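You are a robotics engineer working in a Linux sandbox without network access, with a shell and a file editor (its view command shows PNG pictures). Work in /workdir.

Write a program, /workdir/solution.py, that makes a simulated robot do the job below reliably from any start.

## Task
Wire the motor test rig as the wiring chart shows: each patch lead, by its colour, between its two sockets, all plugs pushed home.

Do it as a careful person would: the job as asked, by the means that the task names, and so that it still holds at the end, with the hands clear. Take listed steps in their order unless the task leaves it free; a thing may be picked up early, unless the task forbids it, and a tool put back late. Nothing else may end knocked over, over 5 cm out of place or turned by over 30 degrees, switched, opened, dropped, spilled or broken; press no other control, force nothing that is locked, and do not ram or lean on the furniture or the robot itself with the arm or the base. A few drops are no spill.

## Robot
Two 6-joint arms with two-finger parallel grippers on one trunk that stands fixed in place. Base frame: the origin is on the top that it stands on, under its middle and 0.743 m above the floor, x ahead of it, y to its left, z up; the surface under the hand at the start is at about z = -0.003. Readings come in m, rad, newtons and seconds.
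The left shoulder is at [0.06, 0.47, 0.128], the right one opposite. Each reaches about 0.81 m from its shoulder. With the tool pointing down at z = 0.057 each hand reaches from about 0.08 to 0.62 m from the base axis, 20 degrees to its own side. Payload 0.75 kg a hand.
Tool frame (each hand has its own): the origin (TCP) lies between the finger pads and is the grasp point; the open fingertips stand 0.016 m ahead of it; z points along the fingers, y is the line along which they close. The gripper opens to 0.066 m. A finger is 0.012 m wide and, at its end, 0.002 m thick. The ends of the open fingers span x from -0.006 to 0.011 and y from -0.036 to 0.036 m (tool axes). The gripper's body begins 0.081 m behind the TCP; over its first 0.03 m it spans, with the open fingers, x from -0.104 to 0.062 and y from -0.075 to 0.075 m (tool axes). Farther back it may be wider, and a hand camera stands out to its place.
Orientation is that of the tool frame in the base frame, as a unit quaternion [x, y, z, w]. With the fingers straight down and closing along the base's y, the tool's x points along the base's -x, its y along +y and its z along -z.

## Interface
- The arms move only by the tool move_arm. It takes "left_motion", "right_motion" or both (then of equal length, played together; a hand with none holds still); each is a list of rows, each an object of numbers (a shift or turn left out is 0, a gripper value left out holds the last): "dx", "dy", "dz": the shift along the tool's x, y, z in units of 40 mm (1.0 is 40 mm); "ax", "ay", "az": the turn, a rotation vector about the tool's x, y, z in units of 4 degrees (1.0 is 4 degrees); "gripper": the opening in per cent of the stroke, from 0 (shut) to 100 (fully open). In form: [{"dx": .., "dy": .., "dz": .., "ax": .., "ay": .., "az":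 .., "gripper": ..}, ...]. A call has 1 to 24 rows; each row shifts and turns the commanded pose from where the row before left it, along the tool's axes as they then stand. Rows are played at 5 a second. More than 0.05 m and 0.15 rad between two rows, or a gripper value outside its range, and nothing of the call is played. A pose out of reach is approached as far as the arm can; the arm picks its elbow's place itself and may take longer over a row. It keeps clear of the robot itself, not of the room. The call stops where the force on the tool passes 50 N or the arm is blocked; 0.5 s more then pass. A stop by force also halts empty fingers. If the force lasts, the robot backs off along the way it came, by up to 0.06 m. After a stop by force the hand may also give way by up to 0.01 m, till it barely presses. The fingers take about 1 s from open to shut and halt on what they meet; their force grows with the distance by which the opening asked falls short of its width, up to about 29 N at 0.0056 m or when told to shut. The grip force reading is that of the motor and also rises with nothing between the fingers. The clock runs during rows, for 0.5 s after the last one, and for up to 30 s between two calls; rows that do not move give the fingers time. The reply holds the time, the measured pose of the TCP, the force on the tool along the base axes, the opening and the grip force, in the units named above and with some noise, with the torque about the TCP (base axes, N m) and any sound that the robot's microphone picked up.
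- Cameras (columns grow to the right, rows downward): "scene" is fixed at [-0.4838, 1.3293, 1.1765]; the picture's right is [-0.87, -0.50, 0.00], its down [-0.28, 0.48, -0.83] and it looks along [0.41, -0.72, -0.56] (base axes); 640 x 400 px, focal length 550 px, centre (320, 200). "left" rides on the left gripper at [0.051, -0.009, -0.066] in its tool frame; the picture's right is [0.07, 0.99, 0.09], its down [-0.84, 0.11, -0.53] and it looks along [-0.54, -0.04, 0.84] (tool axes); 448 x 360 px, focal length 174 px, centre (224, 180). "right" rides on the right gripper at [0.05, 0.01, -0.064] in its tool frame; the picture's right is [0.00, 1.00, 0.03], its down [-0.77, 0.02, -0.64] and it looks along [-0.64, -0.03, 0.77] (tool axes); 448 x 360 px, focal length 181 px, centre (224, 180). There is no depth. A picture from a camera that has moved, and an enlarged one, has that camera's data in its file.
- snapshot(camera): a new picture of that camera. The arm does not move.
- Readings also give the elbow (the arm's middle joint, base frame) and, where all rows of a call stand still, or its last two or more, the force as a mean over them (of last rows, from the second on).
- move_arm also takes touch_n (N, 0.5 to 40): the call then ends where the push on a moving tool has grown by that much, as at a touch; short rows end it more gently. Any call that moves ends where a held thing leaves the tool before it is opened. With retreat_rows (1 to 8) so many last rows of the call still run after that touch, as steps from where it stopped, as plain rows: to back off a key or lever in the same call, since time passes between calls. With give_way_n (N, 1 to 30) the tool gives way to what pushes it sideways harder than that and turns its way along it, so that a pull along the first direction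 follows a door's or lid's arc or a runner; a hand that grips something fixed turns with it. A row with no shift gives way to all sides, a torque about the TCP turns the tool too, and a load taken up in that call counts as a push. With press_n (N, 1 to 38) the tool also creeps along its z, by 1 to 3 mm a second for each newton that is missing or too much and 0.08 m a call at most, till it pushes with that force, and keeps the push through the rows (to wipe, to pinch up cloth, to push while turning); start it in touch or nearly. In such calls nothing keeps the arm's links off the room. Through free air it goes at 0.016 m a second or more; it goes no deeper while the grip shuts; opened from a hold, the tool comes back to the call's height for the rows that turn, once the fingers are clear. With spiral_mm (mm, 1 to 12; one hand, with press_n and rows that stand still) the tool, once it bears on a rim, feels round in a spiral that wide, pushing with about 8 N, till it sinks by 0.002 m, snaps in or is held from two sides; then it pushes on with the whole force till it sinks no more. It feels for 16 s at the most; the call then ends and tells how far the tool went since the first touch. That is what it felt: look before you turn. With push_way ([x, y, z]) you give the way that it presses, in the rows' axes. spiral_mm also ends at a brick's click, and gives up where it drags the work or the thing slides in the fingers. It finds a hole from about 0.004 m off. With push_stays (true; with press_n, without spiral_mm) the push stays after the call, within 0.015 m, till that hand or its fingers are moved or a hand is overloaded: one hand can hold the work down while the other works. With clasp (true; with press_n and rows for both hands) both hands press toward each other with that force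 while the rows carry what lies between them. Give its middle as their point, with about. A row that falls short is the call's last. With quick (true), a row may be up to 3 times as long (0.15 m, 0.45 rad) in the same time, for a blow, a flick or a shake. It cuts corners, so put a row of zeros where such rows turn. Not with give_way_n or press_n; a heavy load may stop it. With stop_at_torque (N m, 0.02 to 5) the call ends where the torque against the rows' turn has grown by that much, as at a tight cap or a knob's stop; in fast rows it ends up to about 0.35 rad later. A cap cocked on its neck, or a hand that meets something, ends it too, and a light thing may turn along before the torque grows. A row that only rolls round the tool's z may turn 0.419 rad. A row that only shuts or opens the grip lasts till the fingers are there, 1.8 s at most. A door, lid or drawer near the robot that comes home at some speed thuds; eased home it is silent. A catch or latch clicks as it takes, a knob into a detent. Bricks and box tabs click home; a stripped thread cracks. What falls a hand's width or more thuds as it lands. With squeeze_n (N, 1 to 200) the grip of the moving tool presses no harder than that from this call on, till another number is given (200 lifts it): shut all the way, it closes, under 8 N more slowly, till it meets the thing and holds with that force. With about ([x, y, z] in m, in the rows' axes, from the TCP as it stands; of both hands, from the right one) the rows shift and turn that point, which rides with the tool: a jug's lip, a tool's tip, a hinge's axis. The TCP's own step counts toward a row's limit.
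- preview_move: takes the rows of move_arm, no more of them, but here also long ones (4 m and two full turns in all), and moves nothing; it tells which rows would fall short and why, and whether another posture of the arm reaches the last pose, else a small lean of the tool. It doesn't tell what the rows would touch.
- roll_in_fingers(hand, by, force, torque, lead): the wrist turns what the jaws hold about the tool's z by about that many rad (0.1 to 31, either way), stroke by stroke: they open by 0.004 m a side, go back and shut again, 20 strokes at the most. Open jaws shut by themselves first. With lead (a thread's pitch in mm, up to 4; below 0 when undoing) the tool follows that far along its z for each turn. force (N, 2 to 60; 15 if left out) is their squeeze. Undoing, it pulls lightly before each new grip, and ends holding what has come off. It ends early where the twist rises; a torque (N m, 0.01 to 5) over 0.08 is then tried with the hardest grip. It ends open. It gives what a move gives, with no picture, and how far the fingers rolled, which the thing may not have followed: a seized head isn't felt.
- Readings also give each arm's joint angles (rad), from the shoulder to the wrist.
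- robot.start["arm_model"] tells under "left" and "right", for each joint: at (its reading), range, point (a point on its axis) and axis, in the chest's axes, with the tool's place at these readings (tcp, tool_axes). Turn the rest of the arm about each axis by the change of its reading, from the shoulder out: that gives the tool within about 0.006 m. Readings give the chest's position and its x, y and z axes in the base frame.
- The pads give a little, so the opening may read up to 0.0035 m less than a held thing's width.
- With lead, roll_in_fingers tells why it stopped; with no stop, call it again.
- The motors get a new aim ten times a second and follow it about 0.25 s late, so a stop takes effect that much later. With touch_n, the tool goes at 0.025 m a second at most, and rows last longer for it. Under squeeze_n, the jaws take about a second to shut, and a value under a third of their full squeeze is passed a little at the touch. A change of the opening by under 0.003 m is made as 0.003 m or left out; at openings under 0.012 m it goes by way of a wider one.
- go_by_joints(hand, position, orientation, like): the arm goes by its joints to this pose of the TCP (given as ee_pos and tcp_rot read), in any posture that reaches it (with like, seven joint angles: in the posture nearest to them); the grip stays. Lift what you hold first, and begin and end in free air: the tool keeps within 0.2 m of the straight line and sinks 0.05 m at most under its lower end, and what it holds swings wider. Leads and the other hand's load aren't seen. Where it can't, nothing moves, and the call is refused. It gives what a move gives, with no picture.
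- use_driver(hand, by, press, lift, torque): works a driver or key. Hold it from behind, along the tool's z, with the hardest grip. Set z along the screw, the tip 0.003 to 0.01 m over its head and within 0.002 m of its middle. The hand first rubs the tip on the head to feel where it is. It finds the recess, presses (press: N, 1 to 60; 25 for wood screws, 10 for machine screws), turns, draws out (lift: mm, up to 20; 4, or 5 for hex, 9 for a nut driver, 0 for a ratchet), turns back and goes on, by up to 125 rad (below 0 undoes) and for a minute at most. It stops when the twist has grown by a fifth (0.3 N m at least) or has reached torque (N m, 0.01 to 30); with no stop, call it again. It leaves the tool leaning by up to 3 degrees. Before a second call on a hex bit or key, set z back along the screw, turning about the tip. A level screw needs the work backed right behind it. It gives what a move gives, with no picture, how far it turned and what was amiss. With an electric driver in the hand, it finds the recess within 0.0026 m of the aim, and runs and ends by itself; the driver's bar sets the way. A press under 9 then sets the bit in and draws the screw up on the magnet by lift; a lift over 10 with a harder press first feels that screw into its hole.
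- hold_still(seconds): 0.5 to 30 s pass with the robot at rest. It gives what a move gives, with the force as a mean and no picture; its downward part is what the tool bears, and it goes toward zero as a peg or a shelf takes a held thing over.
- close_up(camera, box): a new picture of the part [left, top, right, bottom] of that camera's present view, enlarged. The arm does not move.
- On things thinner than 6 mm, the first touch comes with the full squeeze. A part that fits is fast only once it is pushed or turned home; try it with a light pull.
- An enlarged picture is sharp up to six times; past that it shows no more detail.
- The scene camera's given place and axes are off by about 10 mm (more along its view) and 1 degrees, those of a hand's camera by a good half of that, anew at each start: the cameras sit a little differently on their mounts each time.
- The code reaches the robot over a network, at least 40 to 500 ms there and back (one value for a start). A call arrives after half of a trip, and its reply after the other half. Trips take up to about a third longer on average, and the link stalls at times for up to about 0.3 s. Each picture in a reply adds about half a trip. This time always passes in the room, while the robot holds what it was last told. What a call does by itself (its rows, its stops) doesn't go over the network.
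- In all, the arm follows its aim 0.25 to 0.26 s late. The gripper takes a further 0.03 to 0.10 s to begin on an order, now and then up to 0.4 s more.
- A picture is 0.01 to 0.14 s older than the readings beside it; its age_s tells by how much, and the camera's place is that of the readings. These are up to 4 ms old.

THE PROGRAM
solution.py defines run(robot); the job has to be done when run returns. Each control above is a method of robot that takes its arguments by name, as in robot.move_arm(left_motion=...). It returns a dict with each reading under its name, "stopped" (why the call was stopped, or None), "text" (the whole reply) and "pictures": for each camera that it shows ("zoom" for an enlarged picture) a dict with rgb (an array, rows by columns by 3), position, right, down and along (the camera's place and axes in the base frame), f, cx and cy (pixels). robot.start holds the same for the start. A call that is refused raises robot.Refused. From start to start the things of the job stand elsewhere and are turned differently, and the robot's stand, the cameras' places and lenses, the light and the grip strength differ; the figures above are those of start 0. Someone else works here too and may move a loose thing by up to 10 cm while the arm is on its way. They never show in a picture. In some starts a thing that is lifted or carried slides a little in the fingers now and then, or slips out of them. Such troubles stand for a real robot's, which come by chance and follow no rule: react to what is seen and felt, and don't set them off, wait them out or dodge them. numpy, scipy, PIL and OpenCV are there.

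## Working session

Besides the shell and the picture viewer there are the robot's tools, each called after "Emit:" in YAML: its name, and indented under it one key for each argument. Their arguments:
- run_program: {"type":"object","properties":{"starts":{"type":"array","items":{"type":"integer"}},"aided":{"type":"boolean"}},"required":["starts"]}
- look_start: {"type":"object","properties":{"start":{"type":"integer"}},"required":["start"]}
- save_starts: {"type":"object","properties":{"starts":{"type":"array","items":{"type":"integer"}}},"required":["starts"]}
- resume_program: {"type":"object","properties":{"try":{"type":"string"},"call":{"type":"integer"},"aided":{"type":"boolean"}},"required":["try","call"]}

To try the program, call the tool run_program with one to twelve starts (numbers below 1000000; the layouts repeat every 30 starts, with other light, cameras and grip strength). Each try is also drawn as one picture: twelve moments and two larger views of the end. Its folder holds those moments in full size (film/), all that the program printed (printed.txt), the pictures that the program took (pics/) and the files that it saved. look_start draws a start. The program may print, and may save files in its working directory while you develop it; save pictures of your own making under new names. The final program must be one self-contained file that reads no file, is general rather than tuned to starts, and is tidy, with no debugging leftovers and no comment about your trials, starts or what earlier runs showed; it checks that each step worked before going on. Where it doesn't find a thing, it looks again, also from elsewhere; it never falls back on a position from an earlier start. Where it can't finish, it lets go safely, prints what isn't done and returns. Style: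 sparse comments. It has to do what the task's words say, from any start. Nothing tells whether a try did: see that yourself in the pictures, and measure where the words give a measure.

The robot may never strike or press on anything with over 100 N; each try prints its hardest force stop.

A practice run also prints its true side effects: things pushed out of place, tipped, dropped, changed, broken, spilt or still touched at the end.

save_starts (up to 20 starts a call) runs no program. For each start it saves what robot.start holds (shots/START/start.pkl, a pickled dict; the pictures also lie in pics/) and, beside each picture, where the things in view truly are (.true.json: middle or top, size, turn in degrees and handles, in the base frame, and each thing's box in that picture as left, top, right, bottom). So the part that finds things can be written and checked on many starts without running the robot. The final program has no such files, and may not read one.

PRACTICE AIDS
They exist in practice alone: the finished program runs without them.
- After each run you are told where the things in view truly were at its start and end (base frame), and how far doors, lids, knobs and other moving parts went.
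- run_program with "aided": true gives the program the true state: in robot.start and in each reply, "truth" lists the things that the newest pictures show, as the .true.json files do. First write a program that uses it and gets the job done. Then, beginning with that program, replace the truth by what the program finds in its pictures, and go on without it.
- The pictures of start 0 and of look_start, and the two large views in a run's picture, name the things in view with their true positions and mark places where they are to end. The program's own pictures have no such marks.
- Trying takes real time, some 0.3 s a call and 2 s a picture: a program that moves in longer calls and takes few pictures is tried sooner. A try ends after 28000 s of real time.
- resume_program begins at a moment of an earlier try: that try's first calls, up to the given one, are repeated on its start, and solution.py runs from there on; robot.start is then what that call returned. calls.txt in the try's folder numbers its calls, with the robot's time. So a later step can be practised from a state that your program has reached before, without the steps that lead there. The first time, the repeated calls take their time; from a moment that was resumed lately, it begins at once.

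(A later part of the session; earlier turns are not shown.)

```bash
cd /workdir && cat src/c_arm.py src/d_plug.py
```

```text
STROKE = 0.066
# The joints' springs (N m/rad), and how far they sag under the arm's weight and stick by friction (rad).
STIFFNESS = np.array([43, 240, 220, 78, 60, 10.4])
SAG = np.array([0, 24, 12, 10, 10, 0]) / 1000
STICK, LOADED_STICK = np.array([[3.5, 4, 6, 2, 1.5, 5], [0, 9, 0, 0, 0, 0]]) / 1000
# Spread of what is calibrated: joint zeros, sag, the camera's turn and place, the base's turn and place.
SPREAD = np.r_[[0.04] * 6, [0.008] * 4, [0.01] * 3, [0.006] * 3, [0.008] * 3, [0.002] * 3]
# The panel in a picture: a point of it, that point and the panel's axes in the camera's frame, and how sure these are.
Sighting = namedtuple("Sighting", "view mid seen axes weight count")


class Trouble(Exception):
    pass


class Arm:
    """One arm, with poses corrected by its calibration."""

    def __init__(self, robot, side):
        self.robot, self.side = robot, side
        model = robot.start["arm_model"][side]
        self.shoulder = np.array(model["point"][1]) + robot.start["chest position"]
        self.out = np.sign(self.shoulder[1])
        flip = np.sign(model["axis"][0][2])
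        self.signs = np.array([flip, 1, 1, flip, 1, flip])
        self.errors = np.zeros(len(SPREAD))
        self.lens = View(robot.start["pictures"][side])
        axes = np.array(model["tool_axes"])
        self.mount = axes @ (self.lens.p - robot.start[side + "_ee_pos"]), axes @ self.lens.R
        # The plug in the fingers, where its lead ends, and whether that end is plugged in.
        self.pair, self.held, self.far_end, self.tied = [self], None, None, False
        self.read(robot.start)
        self.aim, self.drag = self.raw, np.zeros(6)

    def read(self, reply):
        self.reply = reply
        self.q = np.delete(reply[self.side + "_joint angles"], 2) * self.signs
        self.raw = np.array(reply[self.side + "_ee_pos"]), forward(self.shoulder, self.q)[1]
        self.width = reply[self.side + "_width"]
        self.squeeze = reply[self.side + "_grip_force"]
        self.force = np.array(reply[self.side + "_contact_force"])
        self.p, self.R = self.true(*self.raw, self.q)

    @property
    def plug(self):
        return self.held.moved(self.p, self.R)

    def load(self, q):
        """The weight's torque on each joint, as a share of the most that it gets."""
        _, fore, R = links(self.shoulder, q)
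        twist = np.cross(UP, R[..., 2])
        elbow = dot(4 * fore[..., 2] + 0.7 * R[..., 2], level(q[..., 0]))
        return np.stack([0 * elbow, (elbow + 7 * np.sin(q[..., 1] + KINK)) / 10, elbow / 5,
                         dot(twist, fore[..., 2]), dot(twist, fore[..., 1]), 0 * elbow], -1)

    def correction(self, q, errors=None):
        e = self.errors if errors is None else errors
        p, R = forward(self.shoulder, q)
        p1, R1 = forward(self.shoulder, q + e[:6] + np.r_[0, e[6:10], 0] * self.load(q))
        base = rot(e[16:19])
        turn = base @ R1 @ back(R)
        return turn, self.shoulder + apply(base, p1 - self.shoulder) + e[19:22] - apply(turn, p)

    def true(self, p, R, q):
        turn, shift = self.correction(q)
        return apply(turn, p) + shift, turn @ R

    def pose(self, q):
        return self.true(*forward(self.shoulder, q), q)

    def joints(self, p, R):
        """Joint readings at which the tool truly has this pose."""
        q = inverse(self.shoulder, p, R)
        for _ in range(3):
            turn, shift = self.correction(q)
            q = inverse(self.shoulder, apply(back(turn), p - shift), back(turn) @ R)
        return q

    def leeway(self, q):
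        """How far a posture is from the limits, one of which keeps the upper arm over the table."""
        overhang = self.out * np.sin(q[..., 0]) * np.sin(q[..., 1])
        return np.minimum(np.minimum(q - Q_LOW, Q_HIGH - q).min(-1), 0.2 - overhang)

    def camera(self, q, p, R, errors=None):
        e = self.errors if errors is None else errors
        turn, shift = self.correction(q, e)
        return turn @ (p + R @ e[13:16]) + shift, turn @ R @ rot(e[10:13])

    def look(self, points=None):
        """A picture from the hand's camera, enlarged to just hold `points`."""
        if points is None:
            view = View(self.robot.snapshot(camera=self.side)["pictures"][self.side])
        else:
            self.lens.p, self.lens.R = self.camera(self.q, self.raw[0] + self.raw[1] @ self.mount[0], self.raw[1] @ self.mount[1])
            size = self.lens.size
            px = np.clip(self.lens.project(points), 0, size)
            half = size * np.clip((np.ptp(px, axis=0) / size).max(), 1 / 6, 0.99) / 2
            mid = np.clip((px.min(0) + px.max(0)) / 2, half, size - half)
            box = [int(round(k)) for k in np.r_[mid - half, mid + half]]
            view = View(self.robot.close_up(camera=self.side, box=box)["pictures"]["zoom"])
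        view.arm, view.raw = self, (self.q, view.p, view.R)
        view.hands = [(arm.p, arm.R, arm.width) for arm in self.pair]
        view.p, view.R = self.camera(*view.raw)
        return view

    def call(self, control, **arguments):
        try:
            reply = getattr(self.robot, control)(**arguments)
        except self.robot.Refused as refusal:
            raise Trouble(f"a move was refused: {refusal}")
        for arm in self.pair:
            arm.read(reply)
        return reply["stopped"]

    def renew_aim(self):
        """Rows are relative, so the aim that they count from is set anew from time to time."""
        p, R = forward(self.shoulder, self.ahead(self.q, 0))
        self.call("go_by_joints", hand=self.side, position=p.tolist(), orientation=Rotation.from_matrix(R).as_quat().tolist(),
                  like=np.insert(self.q * self.signs, 2, 0).tolist())
        self.aim = p, R

    def play(self, aims, opening=None, **options):
        """Gives the joints these aims, one a row, and a moment to come to rest."""
        poses = [self.aim]
        for q in aims:
            (p0, R0), (p, R) = poses[-1], forward(self.shoulder, q)
            turn = rotvec(R0.T @ R)
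            n = int(max(norm(p - p0) / 0.048, norm(turn) / 0.145)) + 1
            poses += [(p0 + (p - p0) * k / n, R0 @ rot(turn * k / n)) for k in range(1, n + 1)]
        poses.append(poses[-1])
        for first in range(1, len(poses), 24):
            rows, part = [], poses[first:first + 24]
            for (p0, R0), (p, R) in zip(poses[first - 1:], part):
                step = np.r_[R0.T @ (p - p0) / 0.04, np.degrees(rotvec(R0.T @ R)) / 4]
                rows.append(dict(zip(("dx", "dy", "dz", "ax", "ay", "az"), np.round(step, 5).tolist())))
                if opening is not None:
                    rows[-1]["gripper"] = float(np.clip(100 * opening / STROKE, 0, 100))
            if self.call("move_arm", **{self.side + "_motion": rows}, **options):
                why, self.aim = self.reply["stopped"], self.raw
                raise Trouble(f"the {self.side} arm was stopped: {why}")
            if "out of reach" in self.reply["text"]:
                self.aim = forward(self.shoulder, self.ahead(self.q, 0))
                raise Trouble(f"the {self.side} arm fell short")
            self.aim = part[-1]

    def ahead(self, q, drag):
        """The aims that bring the joints to q; drag is 1 for a joint on its way up, -1 on its way down."""
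        load = self.load(q)
        return q - SAG * load + drag * (STICK + LOADED_STICK * np.abs(load))

    def follow(self, path, **options):
        aims = []
        for last, q in zip([self.q, *path], path):
            self.drag = np.clip(self.drag + (q - last) / 0.003, -1, 1)
            aims.append(self.ahead(q, self.drag))
        self.play(aims, **options)

    def straight(self, q0, q1, step=0.03):
        """Joint path on which the tool moves in a line while the wrist turns the way that it can."""
        p0, p1 = self.pose(np.array([q0, q1]))[0]
        n = int(max(norm(p1 - p0) / step, norm(q1 - q0) / 0.16)) + 1
        for _ in range(4):
            t = np.linspace(0, 1, n + 1)
            R = self.pose(q0 + times(t, q1 - q0))[1]
            most = norm(rotvec(back(R[:-1]) @ R[1:])).max()
            if most < 0.115:
                break
            n = int(n * most / 0.11) + 1
        return self.joints(p0 + times(t, p1 - p0), R)[1:]

    def line(self, p, R=None, step=0.03, **options):
        goal = self.joints(p, self.R if R is None else R)
        if self.leeway(goal) < -0.15:
            raise Trouble(f"the {self.side} arm doesn't reach there")
        self.follow(self.straight(self.q, goal, step), **options)

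    def withdraw(self, shift):
        """Shifts the tool by that much, or by as much of it as is in reach."""
        for share in (1, 0.75, 0.5, 0.25):
            if self.leeway(self.joints(self.p + share * shift, self.R)) > -0.15:
                return self.line(self.p + share * shift, step=0.01)

    def levers(self, point):
        """How `point` of the tool moves with each joint."""
        p, R = self.pose(self.q + np.eye(7, 6) * 1e-5)
        X = p + R @ point
        return (X[:6] - X[6]).T / 1e-5

    def settle(self, p, R, point=(0, 0, 0.012), within=0.001, height=None, tries=14):
        """Brings `point` of the tool to where the pose puts it; the wrist, which sticks least, does the last of it."""
        goal, extra = self.joints(p, R), np.zeros(6)
        height = height or within
        for attempt in range(tries + 1):
            miss = p + R @ point - self.p - self.R @ point
            if norm(flat(miss)) < within and abs(miss[2]) < height and norm(rotvec(R.T @ self.R)) < 0.035:
                return True
            if attempt == tries:
                return False
            now, levers = inverse(self.shoulder, *self.raw), self.levers(point)
            need = goal - now
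            moving = np.abs(need) > (0.006, 0.012, 0.018, 0, 0, 0)
            moving[1] |= abs(miss[2]) > 0.8 * height
            step = need * moving
            free = moving * np.array([1, 1, 1, 1, 1, 0])
            rows = slice(3 if moving[1] else 2)
            lever = levers[rows] * free
            step += lever.T @ np.linalg.solve(lever @ lever.T + 1e-3 * np.eye(len(lever)), (miss - levers @ step)[rows])
            self.drag = np.clip(step / 0.002, -1, 1)
            self.play([self.ahead(now + step, 0.8 * self.drag) + extra * moving])
            short = now + step - inverse(self.shoulder, *self.raw)
            extra = np.clip(extra + moving * short * (0.4, 0.8, 0.4, 0.25, 0.25, 0.25), -0.02, 0.02)

    def grip(self, opening, **options):
        self.play([], opening=opening, **options)

    def facing(self, eye, target, roll=0.0, off=rad(14)):
        """Tool pose with the camera at `eye` and `target` just clear of the fingertips in its picture."""
        R = swing(-UP, unit(target - eye)) @ tool_axes(heading(eye - self.shoulder) + roll) @ rot_y(off)
        return eye - apply(R, self.mount[0]), R


def calibrate(arms, sightings, rig):
    """Fits both arms' errors and the rig's place, turn and size to sightings of the panel."""
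    n = len(SPREAD)

    def miss(x, sighting):
        view, mid, seen, axes, weight, _ = sighting
        k = 5 + n * arms.index(view.arm)
        p, R = view.arm.camera(*view.raw, x[k:k + n] * SPREAD)
        turn = rot_z(x[3])
        return np.r_[(p + x[4] * (R @ seen - turn @ mid) - x[:3]) / 0.0003, rotvec(R @ axes @ turn.T) * weight]

    def all_misses(x):
        return np.concatenate([miss(x, s) for s in sightings] + [x[5:], [(x[4] - 1) / 0.08]])

    x = np.r_[rig.p, rig.yaw, rig.scale, np.concatenate([arm.errors / SPREAD for arm in arms])]
    fit = least_squares(all_misses, x, x_scale="jac", max_nfev=6)
    fit = least_squares(all_misses, fit.x, x_scale="jac", loss="soft_l1", f_scale=2.0, max_nfev=4)
    rig.p, rig.yaw, rig.scale = fit.x[:3], fit.x[3], fit.x[4]
    for arm, errors in zip(arms, fit.x[5:].reshape(2, n)):
        arm.errors = errors * SPREAD
        arm.read(arm.reply)
    return 0.0003 * np.median(np.linalg.norm(fit.fun[:6 * len(sightings)].reshape(-1, 6)[:, :3], axis=1))


class Rig:
    def __init__(self):
        self.p, self.yaw, self.scale, self.panel = np.array([0.3, 0.0, 0.04]), 0.0, 1.0, None

    @property
    def R(self):
        return rot_z(self.yaw)

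    @property
    def table(self):
        return self.p[2] - 0.045 * self.scale

    def world(self, X):
        return self.p + self.scale * np.asarray(X) @ self.R.T

    def local(self, X):
        return (np.asarray(X) - self.p) @ self.R / self.scale

    def beside(self, X):
        """How far these points are from the rig's outline, seen from above."""
        return self.scale * box_distance(flat(self.local(X)), (0.1, 0.14, 1))

    def sight(self, view, reach, turn=0.0):
        found = self.panel.locate(view, rot_z(self.yaw + turn), view.p + (self.p - view.p) / self.scale, reach)
        if found is None:
            return None
        model, _, R, p = found
        mid = model.mean(0)
        weight = 1 / np.hypot(0.001, 0.0003 / (np.linalg.svd(model - mid)[1][1] + 1e-6))
        return Sighting(view, mid, view.R.T @ (p + R @ mid - view.p), view.R.T @ R, weight, len(model))

    def shown(self, sighting, X):
        """Where a sighting puts point X of the panel."""
        return sighting.view.p + self.scale * sighting.view.R @ (sighting.seen + sighting.axes @ (X - sighting.mid))


COLOURS = ("red", "yellow", "green", "white", "blue", "black")
# A plug at scale 1, measured along its axis from the barrel's face.
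PIN, PIN_R, BARREL, BARREL_R, TAIL = 0.017, 0.002, 0.028, 0.0065, 0.040
MIDDLE = -0.015
# A lead's length between its plugs' tails, and how far apart these are taken.
LEAD, TETHER = 0.27, 0.21
# The scores from which an outline counts as seen, and as plainly seen.
SEEN, PLAIN = 0.48, 0.55


def ramp(x, low, high):
    return np.clip((x - low) / (high - low), 0, 1)


def likeness(rgb, colour):
    """How much each pixel looks like the plastic of that colour, 0 to 1."""
    r, g, b = np.moveaxis(rgb.astype(np.float32), -1, 0)
    top, low = np.maximum(np.maximum(r, g), b) + 8, np.minimum(np.minimum(r, g), b) + 8
    if colour == "red":
        return ramp((r - np.maximum(g, b)) / top, 0.33, 0.55)
    if colour == "yellow":
        return ramp((r - b) / top, 0.5, 0.8) * ramp(g / top, 0.42, 0.55)
    if colour == "green":
        return ramp((g - r) / top, 0.15, 0.4) * ramp((g - b) / top, 0.03, 0.2)
    if colour == "blue":
        return ramp((b - np.maximum(r, g)) / top, 0.15, 0.33)
    if colour == "white":
        return ramp(low / top, 0.55, 0.9) * ramp(low, 60, 220)
    return ramp(top, 120, 55) * ramp((top - low) / (top + 10), 0.3, 0.14)


class Plug:
    def __init__(self, colour, face, way, scale, score=0.0):
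        self.colour, self.face, self.way, self.scale, self.score = colour, np.asarray(face, float), unit(way), scale, score

    def at(self, t):
        return self.face + times(t * self.scale, self.way)

    def width(self, t):
        return 2 * self.scale * np.interp(t, (-TAIL, -0.0345, -BARREL, 0, 0.001), (0.0026, 0.0034, BARREL_R, BARREL_R, PIN_R))

    def moved(self, p, R):
        return Plug(self.colour, p + apply(R, self.face), apply(R, self.way), self.scale, self.score)

    def seen_from(self, p, R):
        return self.moved(-apply(back(R), p), back(R))

    def reversed(self):
        return Plug(self.colour, self.at(2 * MIDDLE), -self.way, self.scale)

    def surroundings(self, margin=0.012):
        return np.vstack([patch(self.at(t), margin) for t in (PIN, -TAIL)])

    def grasp(self, across, angle, along, depth):
        """Tool pose that closes `across` the plug at `along`, the fingers at `angle` to its axis and `depth` past it."""
        R = frame(self.way, np.cross(across, self.way)) @ rot_y(-angle)
        return self.at(along) - R[..., 0] * 0.0035 - times(0.016 - depth, R[..., 2]), R


def plug_outline():
    """Points on a plug's outline and its direction there, each as along, sideways and round the rim."""
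    half = [(-0.0385, 0.0027, 0, 1, 0.15, 0), (-0.036, 0.0031, 0, 1, 0.15, 0), (-0.0335, 0.0035, 0, 1, 0.15, 0)]
    half += [(-BARREL - t, BARREL_R - 0.55 * t, 0, 1, 0.55, 0) for t in (0.0032, 0.002, 0.0008)]
    half += [(t, BARREL_R, 0, 1, 0, 0) for t in np.linspace(-0.0265, -0.002, 11)]
    half += [(-0.0002, 0.006 * np.sin(a), 0.006 * np.cos(a), 0.1, -np.cos(a), np.sin(a)) for a in np.linspace(0.45, 1.1, 5)]
    half += [(t, PIN_R, 0, 1, 0, 0) for t in np.linspace(0.005, 0.0145, 7)]
    half += [(0.016, 0.0016, 0, 1, -0.6, 0), (PIN, 0.0004, 0.0008, 0.2, -1, 0)]
    return np.vstack([half, np.multiply(half, (1, -1, 1, -1, 1, -1))])


OUTLINE = plug_outline()


def sample(image, px):
    flat = px.reshape(len(px), -1, 2).astype(np.float32)
    return cv2.remap(image, flat, None, cv2.INTER_LINEAR, borderMode=cv2.BORDER_REPLICATE).reshape(px.shape[:-1] + image.shape[2:])


def hidden(view, X):
    """Which points a finger of either hand hides from the camera."""
    along = X[:, None] + np.arange(0.001, 0.1, 0.002)[:, None] * unit(view.p - X)[:, None]
    covered = np.zeros(len(X), bool)
    for p, R, width in view.hands:
        x, y, z = np.moveaxis((along - p) @ R, -1, 0)
        depth, y = 0.0165 - z, np.abs(y) - width / 2
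        covered |= ((depth > 0) & (y > -0.0003) & (y < 0.0035 + 0.33 * depth)
                    & (x > -0.002 - 0.36 * depth) & (x < 0.0085 + 0.21 * depth)).any(1)
    return covered


def contours(shade):
    """A picture's thin edges, each as the square of its normal in complex numbers."""
    dy, dx = np.gradient(cv2.GaussianBlur(shade, (0, 0), 0.9), axis=(0, 1))
    square = ((dx + 1j * dy) ** 2).sum(-1)
    slope = 1000 * np.sqrt(square)
    thin = cv2.Canny(np.int16(slope.real), np.int16(slope.imag), 80, 160, L2gradient=True) > 0
    return thin * square / (np.abs(square) + 0.09)


class Evidence:
    """One picture, prepared for judging where a plug of one colour is."""

    def __init__(self, view, colour):
        shade = np.sqrt(view.rgb.astype(np.float32) + 6)
        edges = contours(shade)
        self.tints = np.dstack([shade, likeness(view.rgb, colour)]).astype(np.float32)
        self.edges = np.dstack([edges.real, edges.imag]).astype(np.float32)
        self.view, self.blurred = view, {}
        # White and black take on the hue of whatever lights them, so their colour counts for little.
        self.weight = 0.08 if colour in ("white", "black") else 0.2

    def marks(self, faces, ways, outline, gap):
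        """For each pose, how well the picture bears out each point of the outline that is in sight."""
        view = self.view
        sight = unit(faces - view.p)
        side = unit(np.cross(ways, sight))
        axes = np.stack([ways, side, times(np.sign(dot(ways, sight)), np.cross(ways, side))], 1)
        points = faces[:, None] + outline[:, :3] @ axes
        px = view.project(points)
        normal = unit(view.project(points + 1e-4 * outline[:, 3:] @ axes) - px) @ [[0, -1], [1, 0]]
        zoom, metal = view.f / norm(faces[0] - view.p), outline[:, 0] > 0
        if gap not in self.blurred:
            blur, spread = max(0.55 * gap * zoom, 0.5), max(0.8 * gap * zoom, 0.9)
            self.blurred[gap] = cv2.GaussianBlur(self.tints, (0, 0), blur), 2.5 * spread * cv2.GaussianBlur(self.edges, (0, 0), spread)
        tints, edges = self.blurred[gap]
        step = times(zoom * np.where(metal, min(gap, 0.0012), gap), normal)
        jump = sample(tints, px - step) - sample(tints, px + step)
        contour = np.clip((sample(edges, px) @ (1, -1j) * (normal @ (1, 1j)) ** 2).real, 0, 1)
        marks = 0.65 * contour + 0.35 - 0.7 / (norm(jump[..., :3]) + 2) + self.weight * ~metal * jump[..., 3]
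        # Seen end on, the outline shrinks to a few pixels and proves little.
        marks = 0.3 + times(ramp(norm(np.cross(ways, sight)), 0.1, 0.38), marks - 0.3)
        inside = ((px > 0) & (px < view.size - 1)).all(-1)
        return (marks * inside)[:, inside[0] & ~hidden(view, points[0] + step[0] / zoom @ view.R[:, :2].T)]


def search_plug(evidence, guess, shifts, turns, outline=OUTLINE, herd=210):
    """Searches the plug's pose round a guess; `shifts` and `turns` are the vectors by which it may be off."""
    # Two cameras never quite agree; the second one gives way.
    discord = 0.0008 * unit(np.cross(guess.face - evidence[0].view.p, guess.face - evidence[-1].view.p))
    swings, rng = np.cross(turns, guess.way), np.random.default_rng(0)

    def judge(x, gap):
        ways = unit(guess.way + x[:, 3:5] @ swings)
        faces = guess.at(-0.008) + x[:, :3] @ shifts + 0.008 * guess.scale * ways
        marks = np.hstack([e.marks(faces + j * x[:, 5:] * discord, ways, guess.scale * outline, gap) for j, e in enumerate(evidence)])
        return marks.sum(1) / max(marks.shape[1], 0.5 * len(outline) * len(evidence)) - 0.002 * dot(x, x), faces, ways

    # Differential evolution, from coarse to fine; the herd is thinned at each stage.
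    x = times(np.linspace(0, 1.5, 20 * herd) ** 0.5, rng.normal(size=(20 * herd, 6)))
    for gap, keep, rounds in ((0.0018, herd, 4), (0.001, herd * 2 // 3, 10), (0.0005, herd // 3, 16)):
        merit = judge(x, gap)[0]
        for _ in range(rounds):
            x = x[np.argsort(-merit)[:keep]]
            lead, a, b = x[rng.integers([[keep // 6], [keep], [keep]], size=(3, keep))]
            trial = x + rng.uniform(0.3, 0.9, (keep, 1)) * (lead - x + a - b)
            merit, new = np.split(judge(np.vstack([x, trial]), gap)[0], 2)
            x[new > merit], merit = trial[new > merit], np.maximum(merit, new)
    merit, faces, ways = judge(x[[merit.argmax()]], gap)
    return Plug(guess.colour, faces[0], ways[0], guess.scale, merit[0])


def best_fit(fits, margin=0.0):
    """The first of these, unless another is better by the margin."""
    return max(fits, key=lambda plug: plug.score + margin * (plug is fits[0]), default=None)


def fit_plug(views, guess, *ranges, outline=OUTLINE):
    evidence = [Evidence(view, guess.colour) for view in views]
    fits = [search_plug(evidence, guess, shifts, turns, outline) for shifts, turns in ranges]
    return best_fit(fits, max(0.025, 0.45 - fits[0].score))


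def coloured(view, plug):
    """The share of the barrel that shows the plug's colour."""
    side = unit(np.cross(plug.way, plug.face - view.p))
    body = plug.at(np.linspace(-0.028, -0.003, 10))[:, None] + times(np.linspace(-0.004, 0.004, 5), side)
    return np.mean(likeness(sample(view.rgb, view.project(body)), plug.colour) > 0.2)


def barrels(view, colour, centre, scale):
    """Plugs that the picture might show on the level of `centre`; they may point either way."""
    sheet = Sheet(centre, np.eye(3) * scale, (0.16, 0.16), 0.001)
    rgb, inside = sheet.image(view)
    like = likeness(rgb, colour)
    ways, cells, scores = level(np.arange(18) * np.pi / 18), np.moveaxis(np.mgrid[-17:18, -17:18], 0, -1), []
    for x, y, _ in ways:
        along, across = cells @ (x, y), cells @ (-y, x)
        strips = [ramp(np.abs(along), 13, 12) * ramp(np.abs(across - k), 2.3, 1.3) for k in (-9.5, -3.5, 3.5, 9.5)]
        left, a, b, right = [cv2.filter2D(like, -1, strip / strip.sum()) for strip in strips]
        scores.append(np.minimum(a, b) - (left + right) / 2)
    score, turn = np.max(scores, 0) * ndimage.binary_erosion(inside, iterations=8), np.argmax(scores, 0)
    found = sorted(map(tuple, np.round(peaks(score, 0.15, 15)).astype(int)), key=lambda cell: -score[cell])
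    return [Plug(colour, sheet.world(cell) - MIDDLE * scale * ways[turn[cell]], ways[turn[cell]], scale) for cell in found]


def search_slanted(evidence, plug, nearer, tilt, play):
    """Searches round a pose that looks much the same in the last picture, but is nearer and has its tail raised."""
    sight = unit(plug.at(MIDDLE) - evidence[-1].view.p)
    way, side = unit(plug.way + tilt * sight), unit(np.cross(plug.way, sight))
    guess = Plug(plug.colour, plug.at(MIDDLE) - nearer * sight - MIDDLE * plug.scale * way, way, plug.scale)
    return search_plug(evidence, guess, np.array([play * sight, 0.001 * side, 0.0025 * plug.way]), [0.25 * side, 0.06 * np.cross(way, side)], herd=80)


def fit_lying(view, guess):
    """The plug that lies where the guess does, pointing either way, if the picture shows all of it; else None."""
    evidence, side, both = [Evidence(view, guess.colour)], np.cross(UP, guess.way), (guess, guess.reversed())
    shifts, turns = np.array([0.003 * guess.way, 0.0012 * side, 0.0005 * unit(view.p - guess.face)]), [0.1 * UP, 0.04 * side]
    plug = best_fit([search_plug(evidence, either, shifts, turns, herd=54) for either in both])
    if 0.38 < plug.score < 0.68:
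        plug = best_fit([plug] + [search_slanted(evidence, either, 0.016, 0.8, 0.002) for either in both], max(0.04, PLAIN - plug.score))
    plug.view, ends = view, view.project(plug.at(np.array([PIN, -TAIL])))
    return plug if plug.score > SEEN and coloured(view, plug) > 0.7 and ((ends > 0) & (ends < view.size)).all() else None


def fit_loose(view, plug):
    """A loose plug's pose from a second picture as well; it may prove to lie on another level, aslant or the other way round."""
    evidence = [Evidence(either, plug.colour) for either in (view, plug.view)]
    other = best_fit([search_slanted(evidence, either, nearer, tilt, 0.007) for either in (plug, plug.reversed())
                      for nearer, tilt in ((0.012, 0.6), (-0.012, -0.6), (0.045, 0.3), (-0.04, 0.3))])
    return best_fit([search_plug(evidence, guess, np.diag([0.0015, 0.0015, rise]), times((0.04, tilt), frame(guess.way, UP).T[:2]))
                     for guess, rise, tilt in ((plug, 0.0007, 0.02), (other, 0.002, 0.1))], 0.025)
```

```bash
cd /workdir && cat src/e_room.py src/f_job.py
```

```text
# Balls (x, y, z, radius) that fill the hand, in its tool frame; a finger's y counts from its pad.
FINGER = np.array([[0, 1, 14.5, 1.5], [6.5, 1, 14.5, 1.5], [-2, 2, 6, 3], [7, 2, 6, 3], [-4, 4, -5, 5], [7.5, 4, -5, 5],
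                   [-7, 7, -20, 8], [8, 7, -20, 8], [-10, 11, -40, 12], [8, 11, -40, 12], [-2, 17, -65, 26]]) / 1000
BODY = np.array([[53, 0, -69, 22], [0, 50, -100, 31], [0, -50, -100, 31], [0, 0, -112, 40], [-80, 0, -113, 33],
                 [-45, 0, -125, 26], [40, 0, -105, 24], [0, 0, -155, 38], [0, 0, -200, 42]]) / 1000
# The parts of the hand that can catch in a lead's loop.
SNAGS = np.array([[0, 0, 10, 10], [0, 0, -40, 25], [53, 0, -69, 30], [0, 50, -100, 31], [0, -50, -100, 31], [-80, 0, -113, 33]]) / 1000
CHART_LEAN = rot_y(rad(-60))
KNOBS = np.array([[x + 0.007, y, 0.0] for x in (0.0475, -0.0475) for y in (0.09, 0.0, -0.09)])


def barred(spare):
    return np.where(spare < 0, np.inf, 0.0)


def box_distance(X, half):
    over = np.abs(X) - half
    return norm(np.maximum(over, 0)) + np.minimum(over.max(-1), 0)


def rod_distance(X, a, b):
    a, b = np.asarray(a), np.asarray(b)
    return norm(X - a - times(np.clip(dot(X - a, b - a) / dot(b - a, b - a), 0, 1), b - a))


def arm_balls(arm, q, opening):
    """Centres and radii of the balls that fill the fingers, the hand and the forearm."""
    p, R = arm.pose(q)
    finger = FINGER + [0, opening / 2, 0, 0]
    hand = np.vstack([finger, finger * [1, -1, 1, 1], BODY])
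    elbow, fore, _ = links(arm.shoulder, q)
    forearm = elbow[..., None, :] + np.linspace(0, 0.25, 6)[:, None] * fore[..., None, :, 2]
    return np.concatenate([p[..., None, :] + hand[:, :3] @ back(R), forearm], -2), np.r_[hand[:, 3], [0.045] * 6]


def arm_gap(one, other):
    """Room to spare between two sets of balls; the bulkier they are, the more they need."""
    (a, ra), (b, rb) = one, other
    ra, rb = ra + np.minimum(0.45 * ra, 0.013), rb + np.minimum(0.45 * rb, 0.013)
    return (norm(a[..., :, None, :] - b[..., None, :, :]) - ra[:, None] - rb).min((-1, -2))


class Room:
    """What the arms have to keep clear of."""

    def __init__(self, arms, rig):
        self.arms, self.rig = arms, rig
        self.filled, self.chart = set(), None
        self.rng = np.random.default_rng(0)

    def other(self, arm):
        return self.arms[1 - self.arms.index(arm)]

    def distance(self, X):
        rig = self.rig
        L = rig.local(X)
        p, R, size = self.chart or (rig.world((0.19, 0.065, 0.07)), rig.R @ CHART_LEAN, 1.05)
        parts = [box_distance(L + 0.05 * UP, (0.1, 0.14, 0.05)), box_distance(L[..., None, :] - KNOBS, (0.016, 0.02, 0.014)).min(-1)]
        parts += [rod_distance(L, SOCKETS[k], SOCKETS[k] + UP * TAIL) - BARREL_R for k in self.filled]
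        return np.min([np.min(parts, 0) * rig.scale, X[..., 2] - rig.table,
                       box_distance((X - p) @ R / size - (0.02, -0.065, -0.07), (0.155, 0.21, 0.07)),
                       rod_distance(X, (0, 0, 0), (0, 0, 0.05)) - 0.05, rod_distance(X, (0, 0, 0.05), (-0.15, 0, 0.7)) - 0.03,
                       box_distance(X - (0.4, 0.7, 0), (0.3, 0.39, 0.08)), box_distance(X - (0.72, 0.7, 0), (0.3, 0.3, 0.25))]
                      + [box_distance(X - arm.shoulder, (0.07, 0.07, 0.13)) for arm in self.arms], 0)

    def clearance(self, arm, q, opening, alone=False):
        """Room to spare round an arm in these postures; below zero it is too tight."""
        balls = centres, radii = arm_balls(arm, q, opening)
        spare = (self.distance(centres) - radii - np.clip(0.4 * (radii - 0.003), 0, 0.012)).min(-1)
        if alone:
            return spare
        other = self.other(arm)
        return np.minimum(spare, arm_gap(balls, arm_balls(other, other.q, other.width)))

    def freedom(self, arm, q, opening):
        """Clearance that also minds the joints' limits, the plug in the hand and its lead."""
        parts = [self.clearance(arm, q, opening), 0.2 * arm.leeway(q) + 0.02]
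        if arm.held:
            plug = arm.held.moved(*arm.pose(q))
            parts += [self.distance(plug.at(t)) - r for t, r in ((PIN, PIN_R), (0, BARREL_R), (-TAIL, BARREL_R))]
            if arm.tied:
                parts.append(TETHER * self.rig.scale + 0.02 - norm(plug.at(-TAIL) - arm.far_end))
        return np.array(parts)

    def loops(self, X, radius=0.0):
        """How thickly the loops of the plugged leads may lie round these points."""
        gaps = [np.maximum(norm(X - self.rig.world(SOCKETS[k] + 0.025 * UP)) - radius, 0) for k in self.filled]
        return sum((np.maximum(1 - (gap / 0.095) ** 2, 0) for gap in gaps), np.zeros(X.shape[:-1]))

    def snags(self, arm, q):
        p, R = arm.pose(q)
        centres = p[..., None, :] + SNAGS[:, :3] @ back(R)
        return centres, self.loops(centres, SNAGS[:, 3])

    def risk(self, arm, path, spare):
        """What speaks against a path: ploughing through loops, grazing things, tugging at the lead, and its length."""
        centres, loops = self.snags(arm, np.vstack([arm.q, path]))
        risk = (loops[1:] * norm(flat(np.diff(centres, axis=0)))).sum() / 0.03 + 20 * np.maximum(0.015 - spare, 0).sum() + 0.01 * len(path)
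        if arm.held and arm.far_end is not None:
            spans = norm(arm.held.moved(*arm.pose(path)).at(-TAIL) - arm.far_end)
            risk += 25 * max(spans.max() - max(spans[0], spans[-1], TETHER - 0.04), 0)
        return risk

    def route(self, arm, goal, opening):
        """A free joint path to `goal`, straight or by way of two other poses, whichever is less risky; or None."""
        ends, found = np.array([arm.q, goal]), []
        need = np.minimum(self.freedom(arm, ends, opening).min(1) - 0.004, 0.012)
        p0, p1 = arm.pose(ends)[0]
        for attempt in range(120):
            wide = min(attempt / 40, 1)
            stops = [arm.q, goal]
            if attempt:
                shift = self.rng.normal(0, 0.01 + 0.04 * wide, 3) + (0, 0.04 * wide * arm.out, 0)
                shift = shift + UP * self.rng.uniform(0, 0.1 + 0.08 * wide, (2, 1))
                shares = np.array([[0], [1]]) + [[1], [-1]] * self.rng.uniform(0, 0.8, (2, 1)) ** 3
                turned = arm.pose(arm.q + shares * (goal - arm.q))[1]
                stops[1:1] = arm.joints(p0 + shares * (p1 - p0) + shift - self.rng.uniform(0, 0.05) * turned[..., 2], turned)
                if (self.freedom(arm, np.array(stops), opening).min(1) < need).any():
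                    continue
            path = np.vstack([arm.straight(a, b) for a, b in zip(stops, stops[1:])])
            spare = self.freedom(arm, path, opening)
            if (spare.min(1) >= need).all() and np.abs(np.diff(path, axis=0)).max(initial=0) < 0.5:
                found.append((self.risk(arm, path, spare[0]), attempt, path))
                if min(found)[0] < 0.4 or len(found) == 10:
                    break
        return min(found)[2] if found else None

    def travel(self, arm, goals, cost=0.0, opening=None):
        """Takes the arm to the cheapest of these postures to which there is a way, and tells which."""
        goals = np.atleast_2d(goals)
        cost = cost + np.zeros(len(goals))
        for k in np.argsort(cost)[:8]:
            path = self.route(arm, goals[k], max(arm.width, opening or 0)) if np.isfinite(cost[k]) else None
            if path is not None:
                arm.follow(path, opening=opening)
                return k
        raise Trouble(f"no free way for the {arm.side} arm")

    def park(self, arm):
        spots = np.array([[x, y * arm.out, z] for z in (0.24, 0.3) for y in (0.26, 0.32) for x in (0.29, 0.33)])
        if norm(arm.p - spots[0]) > 0.02:
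            self.travel(arm, arm.joints(spots, tool_axes(heading(spots - arm.shoulder))), np.arange(len(spots)), STROKE)
            arm.renew_aim()

    def carry(self, arm, place):
        """Takes the point from which the held plug's lead hangs as near to a place as it goes, in the easiest attitude."""
        out = flat(place - arm.shoulder)
        place = place - out + np.clip(norm(out), 0.38, 0.62) * unit(out)
        turn, lean, roll = self.rng.uniform((-0.6, 0, -np.pi), (0.6, 1.6, np.pi), (3000, 3)).T
        R = tool_axes(heading(out) + turn, lean) @ rot_z(roll)
        q = arm.joints(place - apply(R, arm.held.at(-TAIL - 0.05)), R)
        cost = norm(q - arm.q) + barred(arm.leeway(q) - 0.08)
        best = np.argsort(cost)[:200]
        self.travel(arm, q[best], cost[best] + barred(self.freedom(arm, q[best], arm.width).min(0)))

    def face(self, arm, points, way, near):
        """Takes the camera to where it sees all of `points`, best from the direction `way`."""
        n, mid = 3000, points.mean(0)
        ways, far = unit(unit(way) + self.rng.normal(0, 0.3, (n, 3))), self.rng.uniform(near, 0.42, n)
        eyes = mid + times(far, ways)
        p, R = arm.facing(eyes, mid, self.rng.uniform(-1.8, 1.8, n), rad(self.rng.uniform(7, 17, n)))
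        q = arm.joints(p, R)
        rays = (points - eyes[:, None]) @ R
        seen = rays @ arm.mount[1]
        outside = (np.abs(seen[..., :2] / seen[..., 2:]) - arm.lens.size / 2 / arm.lens.f).max((1, 2))
        behind_fingers = (-0.48 - rays[..., 0] / rays[..., 2]).max(1)
        cost = (8 * np.maximum(outside, 0) + 8 * np.maximum(behind_fingers, 0) + norm(ways - unit(way))
                + 3 * far + 0.08 * norm(q - arm.q) + barred(arm.leeway(q) - 0.05))
        best = np.argsort(cost)[:300]
        other = self.other(arm)
        sight, (centres, radii) = mid + times(np.arange(0.03, near, 0.012), ways[best, None]), arm_balls(other, other.q, other.width)
        blocked = np.minimum(self.distance(sight), (norm(sight[..., None, :] - centres) - radii).min(-1)).min(1) < 0.008
        cost = cost[best] + 2 * blocked + 0.08 * self.loops(sight).sum(1) + self.snags(arm, q[best])[1].sum(-1)
        self.travel(arm, q[best], cost + barred(self.clearance(arm, q[best], STROKE) - 0.012), STROKE)

    def view(self, arm, points, way=UP):
        self.face(arm, points, way, 0.2)
        return arm.look(points)


# Camera places round the rig from which an arm is calibrated: ahead, toward its own side, up, and the hand's roll.
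STATIONS = ((-0.02, 0.06, 0.24, 0.8), (-0.14, 0.05, 0.19, 2.0), (-0.15, 0.16, 0.2, 0.9), (-0.07, 0.2, 0.15, 0.0),
            (0.02, 0.17, 0.22, -0.7), (-0.03, 0.14, 0.24, -2.0), (-0.12, 0.08, 0.17, -1.0), (-0.06, 0.09, 0.14, 0.2))
# How far over the panel the face of a plug that is home may seem to be.
PROUD = 0.0014


class Bench:
    """Finds out where things are."""

    def __init__(self, robot):
        self.arms = self.left, self.right = [Arm(robot, "left"), Arm(robot, "right")]
        self.left.pair = self.right.pair = self.arms
        self.rig = Rig()
        self.room = Room(self.arms, self.rig)
        self.rng = self.room.rng
        self.wiring, self.loose, self.duds = [], [], []

    def nearest(self, X):
        return sorted(self.arms, key=lambda arm: norm(X - arm.shoulder))

    def socket(self, k):
        return self.rig.world(SOCKETS[k])

    def find_rig(self):
        rig, room = self.rig, self.room
        for arm in (self.right, self.left):
            for x, y in ((0.32, -0.06), (0.39, -0.06), (0.25, -0.06), (0.32, 0.08), (0.32, -0.2), (0.46, 0.0)):
                guess = np.array([x, y, 0.04])
                view = room.view(arm, patch(guess, (0.11, 0.24, 0)))
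                px = find_sockets(view, guess)
                if px is None:
                    continue
                R, p, _ = solve_pose(view, SOCKETS, px, np.eye(3), guess)
                view = room.view(arm, p + patch(0, (0.105, 0.145, 0)) @ R.T)
                px = find_sockets(view, p)
                if px is None:
                    continue
                R, p, _ = solve_pose(view, SOCKETS, px, np.eye(3), p)
                quarters = [arm.look(p + patch(mid, (0.05, 0.07, 0)) @ R.T) for mid in patch(0, (0.048, 0.068, 0))[::2]]
                rig.panel, rig.yaw = Panel([view] + quarters, R, p), heading(R[:, 0])
                rig.p = view.at_height(view.project(p), guess[2])
                rig.scale = norm(rig.p - view.p) / norm(p - view.p)
                return arm
            room.park(arm)
        raise Trouble("the rig wasn't found")

    def calibrate(self, first):
        rig, room, sightings = self.rig, self.room, []
        for _ in range(3):
            for arm in (first, room.other(first)):
                for ahead, aside, up, roll in STATIONS:
                    shift = self.rng.normal(0, 0.04, (300, 3))
                    q = arm.joints(*arm.facing(rig.p + (ahead, aside * arm.out, up) + shift, rig.p, roll * arm.out))
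                    cost = norm(shift) + barred(arm.leeway(q) - 0.05) + barred(room.clearance(arm, q, STROKE) - 0.015)
                    if np.isfinite(cost).any():
                        room.travel(arm, q, cost)
                        sightings += filter(None, [rig.sight(arm.look(), 0.06)])
                room.park(arm)
            if all(sum(s.view.arm is arm for s in sightings) >= 6 for arm in self.arms):
                if calibrate(self.arms, sightings, rig) < 0.001:
                    return
        raise Trouble("the arms couldn't be calibrated on the rig")

    def find_chart(self):
        rig, room = self.rig, self.room
        for arm in (self.right, self.left):
            for x, y in ((0.24, 0.06), (0.24, 0.14), (0.24, -0.03), (0.33, 0.06), (0.18, 0.06)):
                guess, axes = rig.world((x, y, 0.06)), rig.R @ CHART_LEAN
                view = room.view(arm, guess + patch(0, (0.1, 0.2, 0)) @ axes.T, axes[:, 2])
                found = read_chart(view, guess, axes)
                if found:
                    self.wiring, px = found
                    R, p, _ = solve_pose(view, SOCKETS, px, axes, guess)
                    size = (rig.table - view.p[2]) / (p - 0.134 * R[:, 0] - view.p)[2]
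                    room.chart = view.p + size * (p - view.p), R, size
                    return
            room.park(arm)
        raise Trouble("the chart couldn't be read")

    def prepare(self):
        for arm in self.arms:
            arm.renew_aim()
            self.room.park(arm)
        self.calibrate(self.find_rig())
        self.find_chart()
        self.take_stock()

    def plugs_in(self, view, colour, centre):
        """The plugs of one colour that a picture shows lying on the table or on the rig."""
        rig, found = self.rig, []
        for floor in (rig.table, rig.p[2]):
            guesses = barrels(view, colour, flat(centre) + UP * (floor + BARREL_R * rig.scale), rig.scale)
            guesses = [guess for guess in guesses if floor == rig.table or rig.beside(guess.at(MIDDLE)) < 0.008]
            gaps = [self.room.distance(np.linspace(guess.at(MIDDLE), view.p, 40)) for guess in guesses]
            guesses = [guess for guess, gap in zip(guesses, gaps) if gap.min() > 0 and coloured(view, guess) > 0.6]
            found += filter(None, [fit_lying(view, guess) for guess in guesses[:8]])
        for plug in found:
            plug.score -= 0.06 * sum(norm(plug.at(MIDDLE) - dud) < 0.02 for dud in self.duds)
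        found = sorted((plug for plug in found if plug.score > SEEN), key=lambda plug: -plug.score)
        return [a for k, a in enumerate(found) if all(norm(a.at(MIDDLE) - b.at(MIDDLE)) > 0.011 for b in found[:k])]

    def survey(self, spot, colours):
        arm, other = self.nearest(spot)
        self.room.park(other)
        view = self.room.view(arm, patch(spot, (0.105, 0.105, 0)))
        found = [plug for colour in colours for plug in self.plugs_in(view, colour, spot)]
        self.loose = found + [plug for plug in self.loose if plug.colour not in colours or (
            norm(plug.at(MIDDLE) - spot) > 0.07 and all(norm(plug.face - new.face) > 0.01 for new in found))]
        return found

    def expect(self, colour, spot):
        self.loose.insert(0, Plug(colour, spot + UP * (BARREL_R + MIDDLE), -UP, self.rig.scale, 1.0))

    def search_spots(self):
        spots = np.array([[x, y, self.rig.table] for y in (-0.24, 0.19, 0.05, -0.1, -0.37, 0.3) for x in (0.44, 0.29, 0.14)])
        spots += flat(self.rng.normal(0, 0.012, 3))
        on_rig = self.rig.beside(spots) < -0.01
        return np.vstack([spots[~on_rig], flat(spots[on_rig]) + UP * self.rig.p])

    def take_stock(self):
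        for spot in self.search_spots():
            if any(sum(plug.colour == colour and plug.score > PLAIN for plug in self.loose) < 2 for colour in COLOURS):
                self.survey(spot, COLOURS)

    def find(self, colour, anchor):
        """Loose plugs of a colour: where they were last seen, else anywhere that they can be."""
        hints = [plug.at(MIDDLE) for plug in sorted(self.loose, key=lambda plug: -plug.score) if plug.colour == colour][:3]
        spots, found = self.search_spots(), []
        if anchor is not None:
            spots = spots[norm(flat(spots - anchor)) < LEAD + 0.1]
        for j, spot in enumerate(hints + sorted(spots, key=lambda spot: norm(spot - hints[0]) if hints else 0)):
            with suppress(Trouble):
                found += self.survey(spot, [colour])
            if found and (j >= 2 or best_fit(found).score > PLAIN):
                return found
        self.duds = []
        raise Trouble(f"no loose {colour} plug was found")

    def measure(self, arm, views, play=0.0007):
        """Finds how the plug sits in the fingers; `play` is how far it may seem to lie off their middle."""
        pivots = np.array([arm.R[:, 1], np.cross(arm.R[:, 1], arm.plug.way)])
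        plug = fit_plug(views, arm.plug, *[(times((slide, play, slide), arm.R.T), times((pivot, 0.025), pivots))
                                           for slide, pivot in ((0.002, 0.1), (0.005, 0.35))])
        as_before = max(norm(plug.at(t) - arm.plug.at(t)) for t in (PIN, -BARREL)) < 0.003
        if plug.score < SEEN - (0.15 if as_before else 0.04):
            raise Trouble(f"the plug isn't seen in the {arm.side} hand")
        arm.held = plug.seen_from(arm.p, arm.R)

    def offset(self, view, k):
        """The shift of a picture's camera that makes it show socket k just where the rig is known to have it."""
        sighting = self.rig.sight(view, 0.012) or self.rig.sight(view.arm.look(), 0.012)
        return self.socket(k) - self.rig.shown(sighting, SOCKETS[k]) if sighting else np.full(3, np.inf)

    def watch(self, arm, k, turn=0.0):
        """Takes an arm's camera to where it sees socket k from the side."""
        X = self.socket(k)
        self.room.face(arm, patch(X + 0.02 * UP, 0.04), level(heading(arm.shoulder - X) + turn) + 0.7 * UP, 0.25)

    def socket_views(self, arms, k):
        views = [arm.look(patch(self.socket(k) + 0.02 * UP, (0.04, 0.04, 0.03))) for arm in arms]
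        shifts = [self.offset(view, k) for view in views]
        least = min(shifts, key=norm)
        if norm(least) > 0.005:
            raise Trouble("the rig isn't seen where it was")
        for view, shift in zip(views, shifts):
            view.p = view.p + (shift if norm(shift - least) < 0.004 else least)
        return views

    def note_rig(self, sighting):
        """Takes the rig's place from a sighting, if that shows it to have moved; tells whether the sighting is credible."""
        if not sighting:
            return False
        rig, axes = self.rig, sighting.view.R @ sighting.axes
        place = rig.shown(sighting, sighting.mid)
        if abs(place[2] - rig.p[2]) > 0.006 or axes[2, 2] < 0.995:
            return False
        if norm(flat(place - rig.world(sighting.mid))) > 0.0015 or abs(heading(axes[:, 0]) - rig.yaw) > 0.015:
            rig.yaw = heading(axes[:, 0])
            rig.p = rig.p + flat(place - rig.world(sighting.mid))
        return True

    def follow_rig(self, arm):
        for way in (UP, *UP + 0.6 * level(heading(arm.shoulder - self.rig.p) + np.array([0.8, -0.8]))):
            view = self.room.view(arm, patch(self.rig.p, (0.13, 0.18, 0)), way)
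            for reach, turns in ((0.02, [0]), (0.11, np.linspace(-0.6, 0.6, 7))):
                sightings = [s for s in (self.rig.sight(view, reach, turn) for turn in turns) if s and s.count >= 12]
                if self.note_rig(max(sightings, key=lambda s: s.count, default=None)):
                    return
        raise Trouble("the rig isn't seen")

    def check_rig(self, arm, k):
        """Tells whether the arm's camera shows socket k in its place; if not, a free hand looks for the rig."""
        in_place = norm(self.offset(arm.look(patch(self.socket(k), (0.07, 0.07, 0))), k)) < 0.003
        if not in_place:
            self.follow_rig(self.room.other(arm) if arm.held else arm)
        return in_place

    def strays(self, views, plug, k):
        """Where both pictures show a cable between socket k and the plug over it, counted from the socket."""
        rig, X, shown = self.rig, self.socket(k), []
        cells = np.moveaxis(np.mgrid[-13:14, -13:14, 1:1000 * (plug.face - X)[2] + 2], 0, -1) / 1000
        blank = cv2.erode(np.uint8(grey(rig.panel.rgb) > 0.7 * np.median(rig.panel.rgb)), np.ones((5, 5)))
        for view in views:
            px, zoom = view.project(X + cells), view.f / norm(plug.face - view.p)
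            to_barrel, to_pin = [rod_distance(px, *view.project([plug.face, plug.at(t)])) / zoom for t in (-TAIL, PIN)]
            like = {colour: likeness(sample(view.rgb, px), colour) * (to_pin > 0.003) for colour in COLOURS}
            like[plug.colour] *= to_barrel > 0.009
            like["black"] *= 0.7 * sample(blank, rig.panel.sheet.cell(rig.local(view.at_height(px, X[2])))[..., ::-1])
            shown.append([like[colour] > 0.4 for colour in COLOURS if colour != "white"])
        return cells[np.all(shown, 0).any(0) & (norm(flat(cells)) < 0.013)]

    def upright(self, views, k):
        guess = Plug(self.wiring[k], self.socket(k) + 0.002 * UP, -UP, self.rig.scale)
        plug = fit_plug(views, guess, (np.diag([0.0002, 0.0002, 0.003]), np.eye(3)[:2] * 0.01), outline=OUTLINE[OUTLINE[:, 0] < 0])
        return plug if plug.score > SEEN else None

    def is_home(self, plug):
        return plug is not None and plug.face[2] < self.rig.p[2] + PROUD

    def standing(self, k, trusted):
        """The plug in socket k as it is best seen from three sides, or None; one look may do for a trusted plug."""
        arm, other = self.nearest(self.socket(k))
        self.room.park(other)
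        if not trusted:
            self.follow_rig(arm)
        found = []
        for turn in (0.5, 0, 1.0):
            with suppress(Trouble):
                self.watch(arm, k, turn * arm.out)
                found.append(self.upright(self.socket_views([arm], k), k))
            if trusted and len(found) == 1 and self.is_home(found[0]):
                break
        if not found:
            raise Trouble("the socket isn't seen")
        return best_fit(list(filter(None, found)))
```

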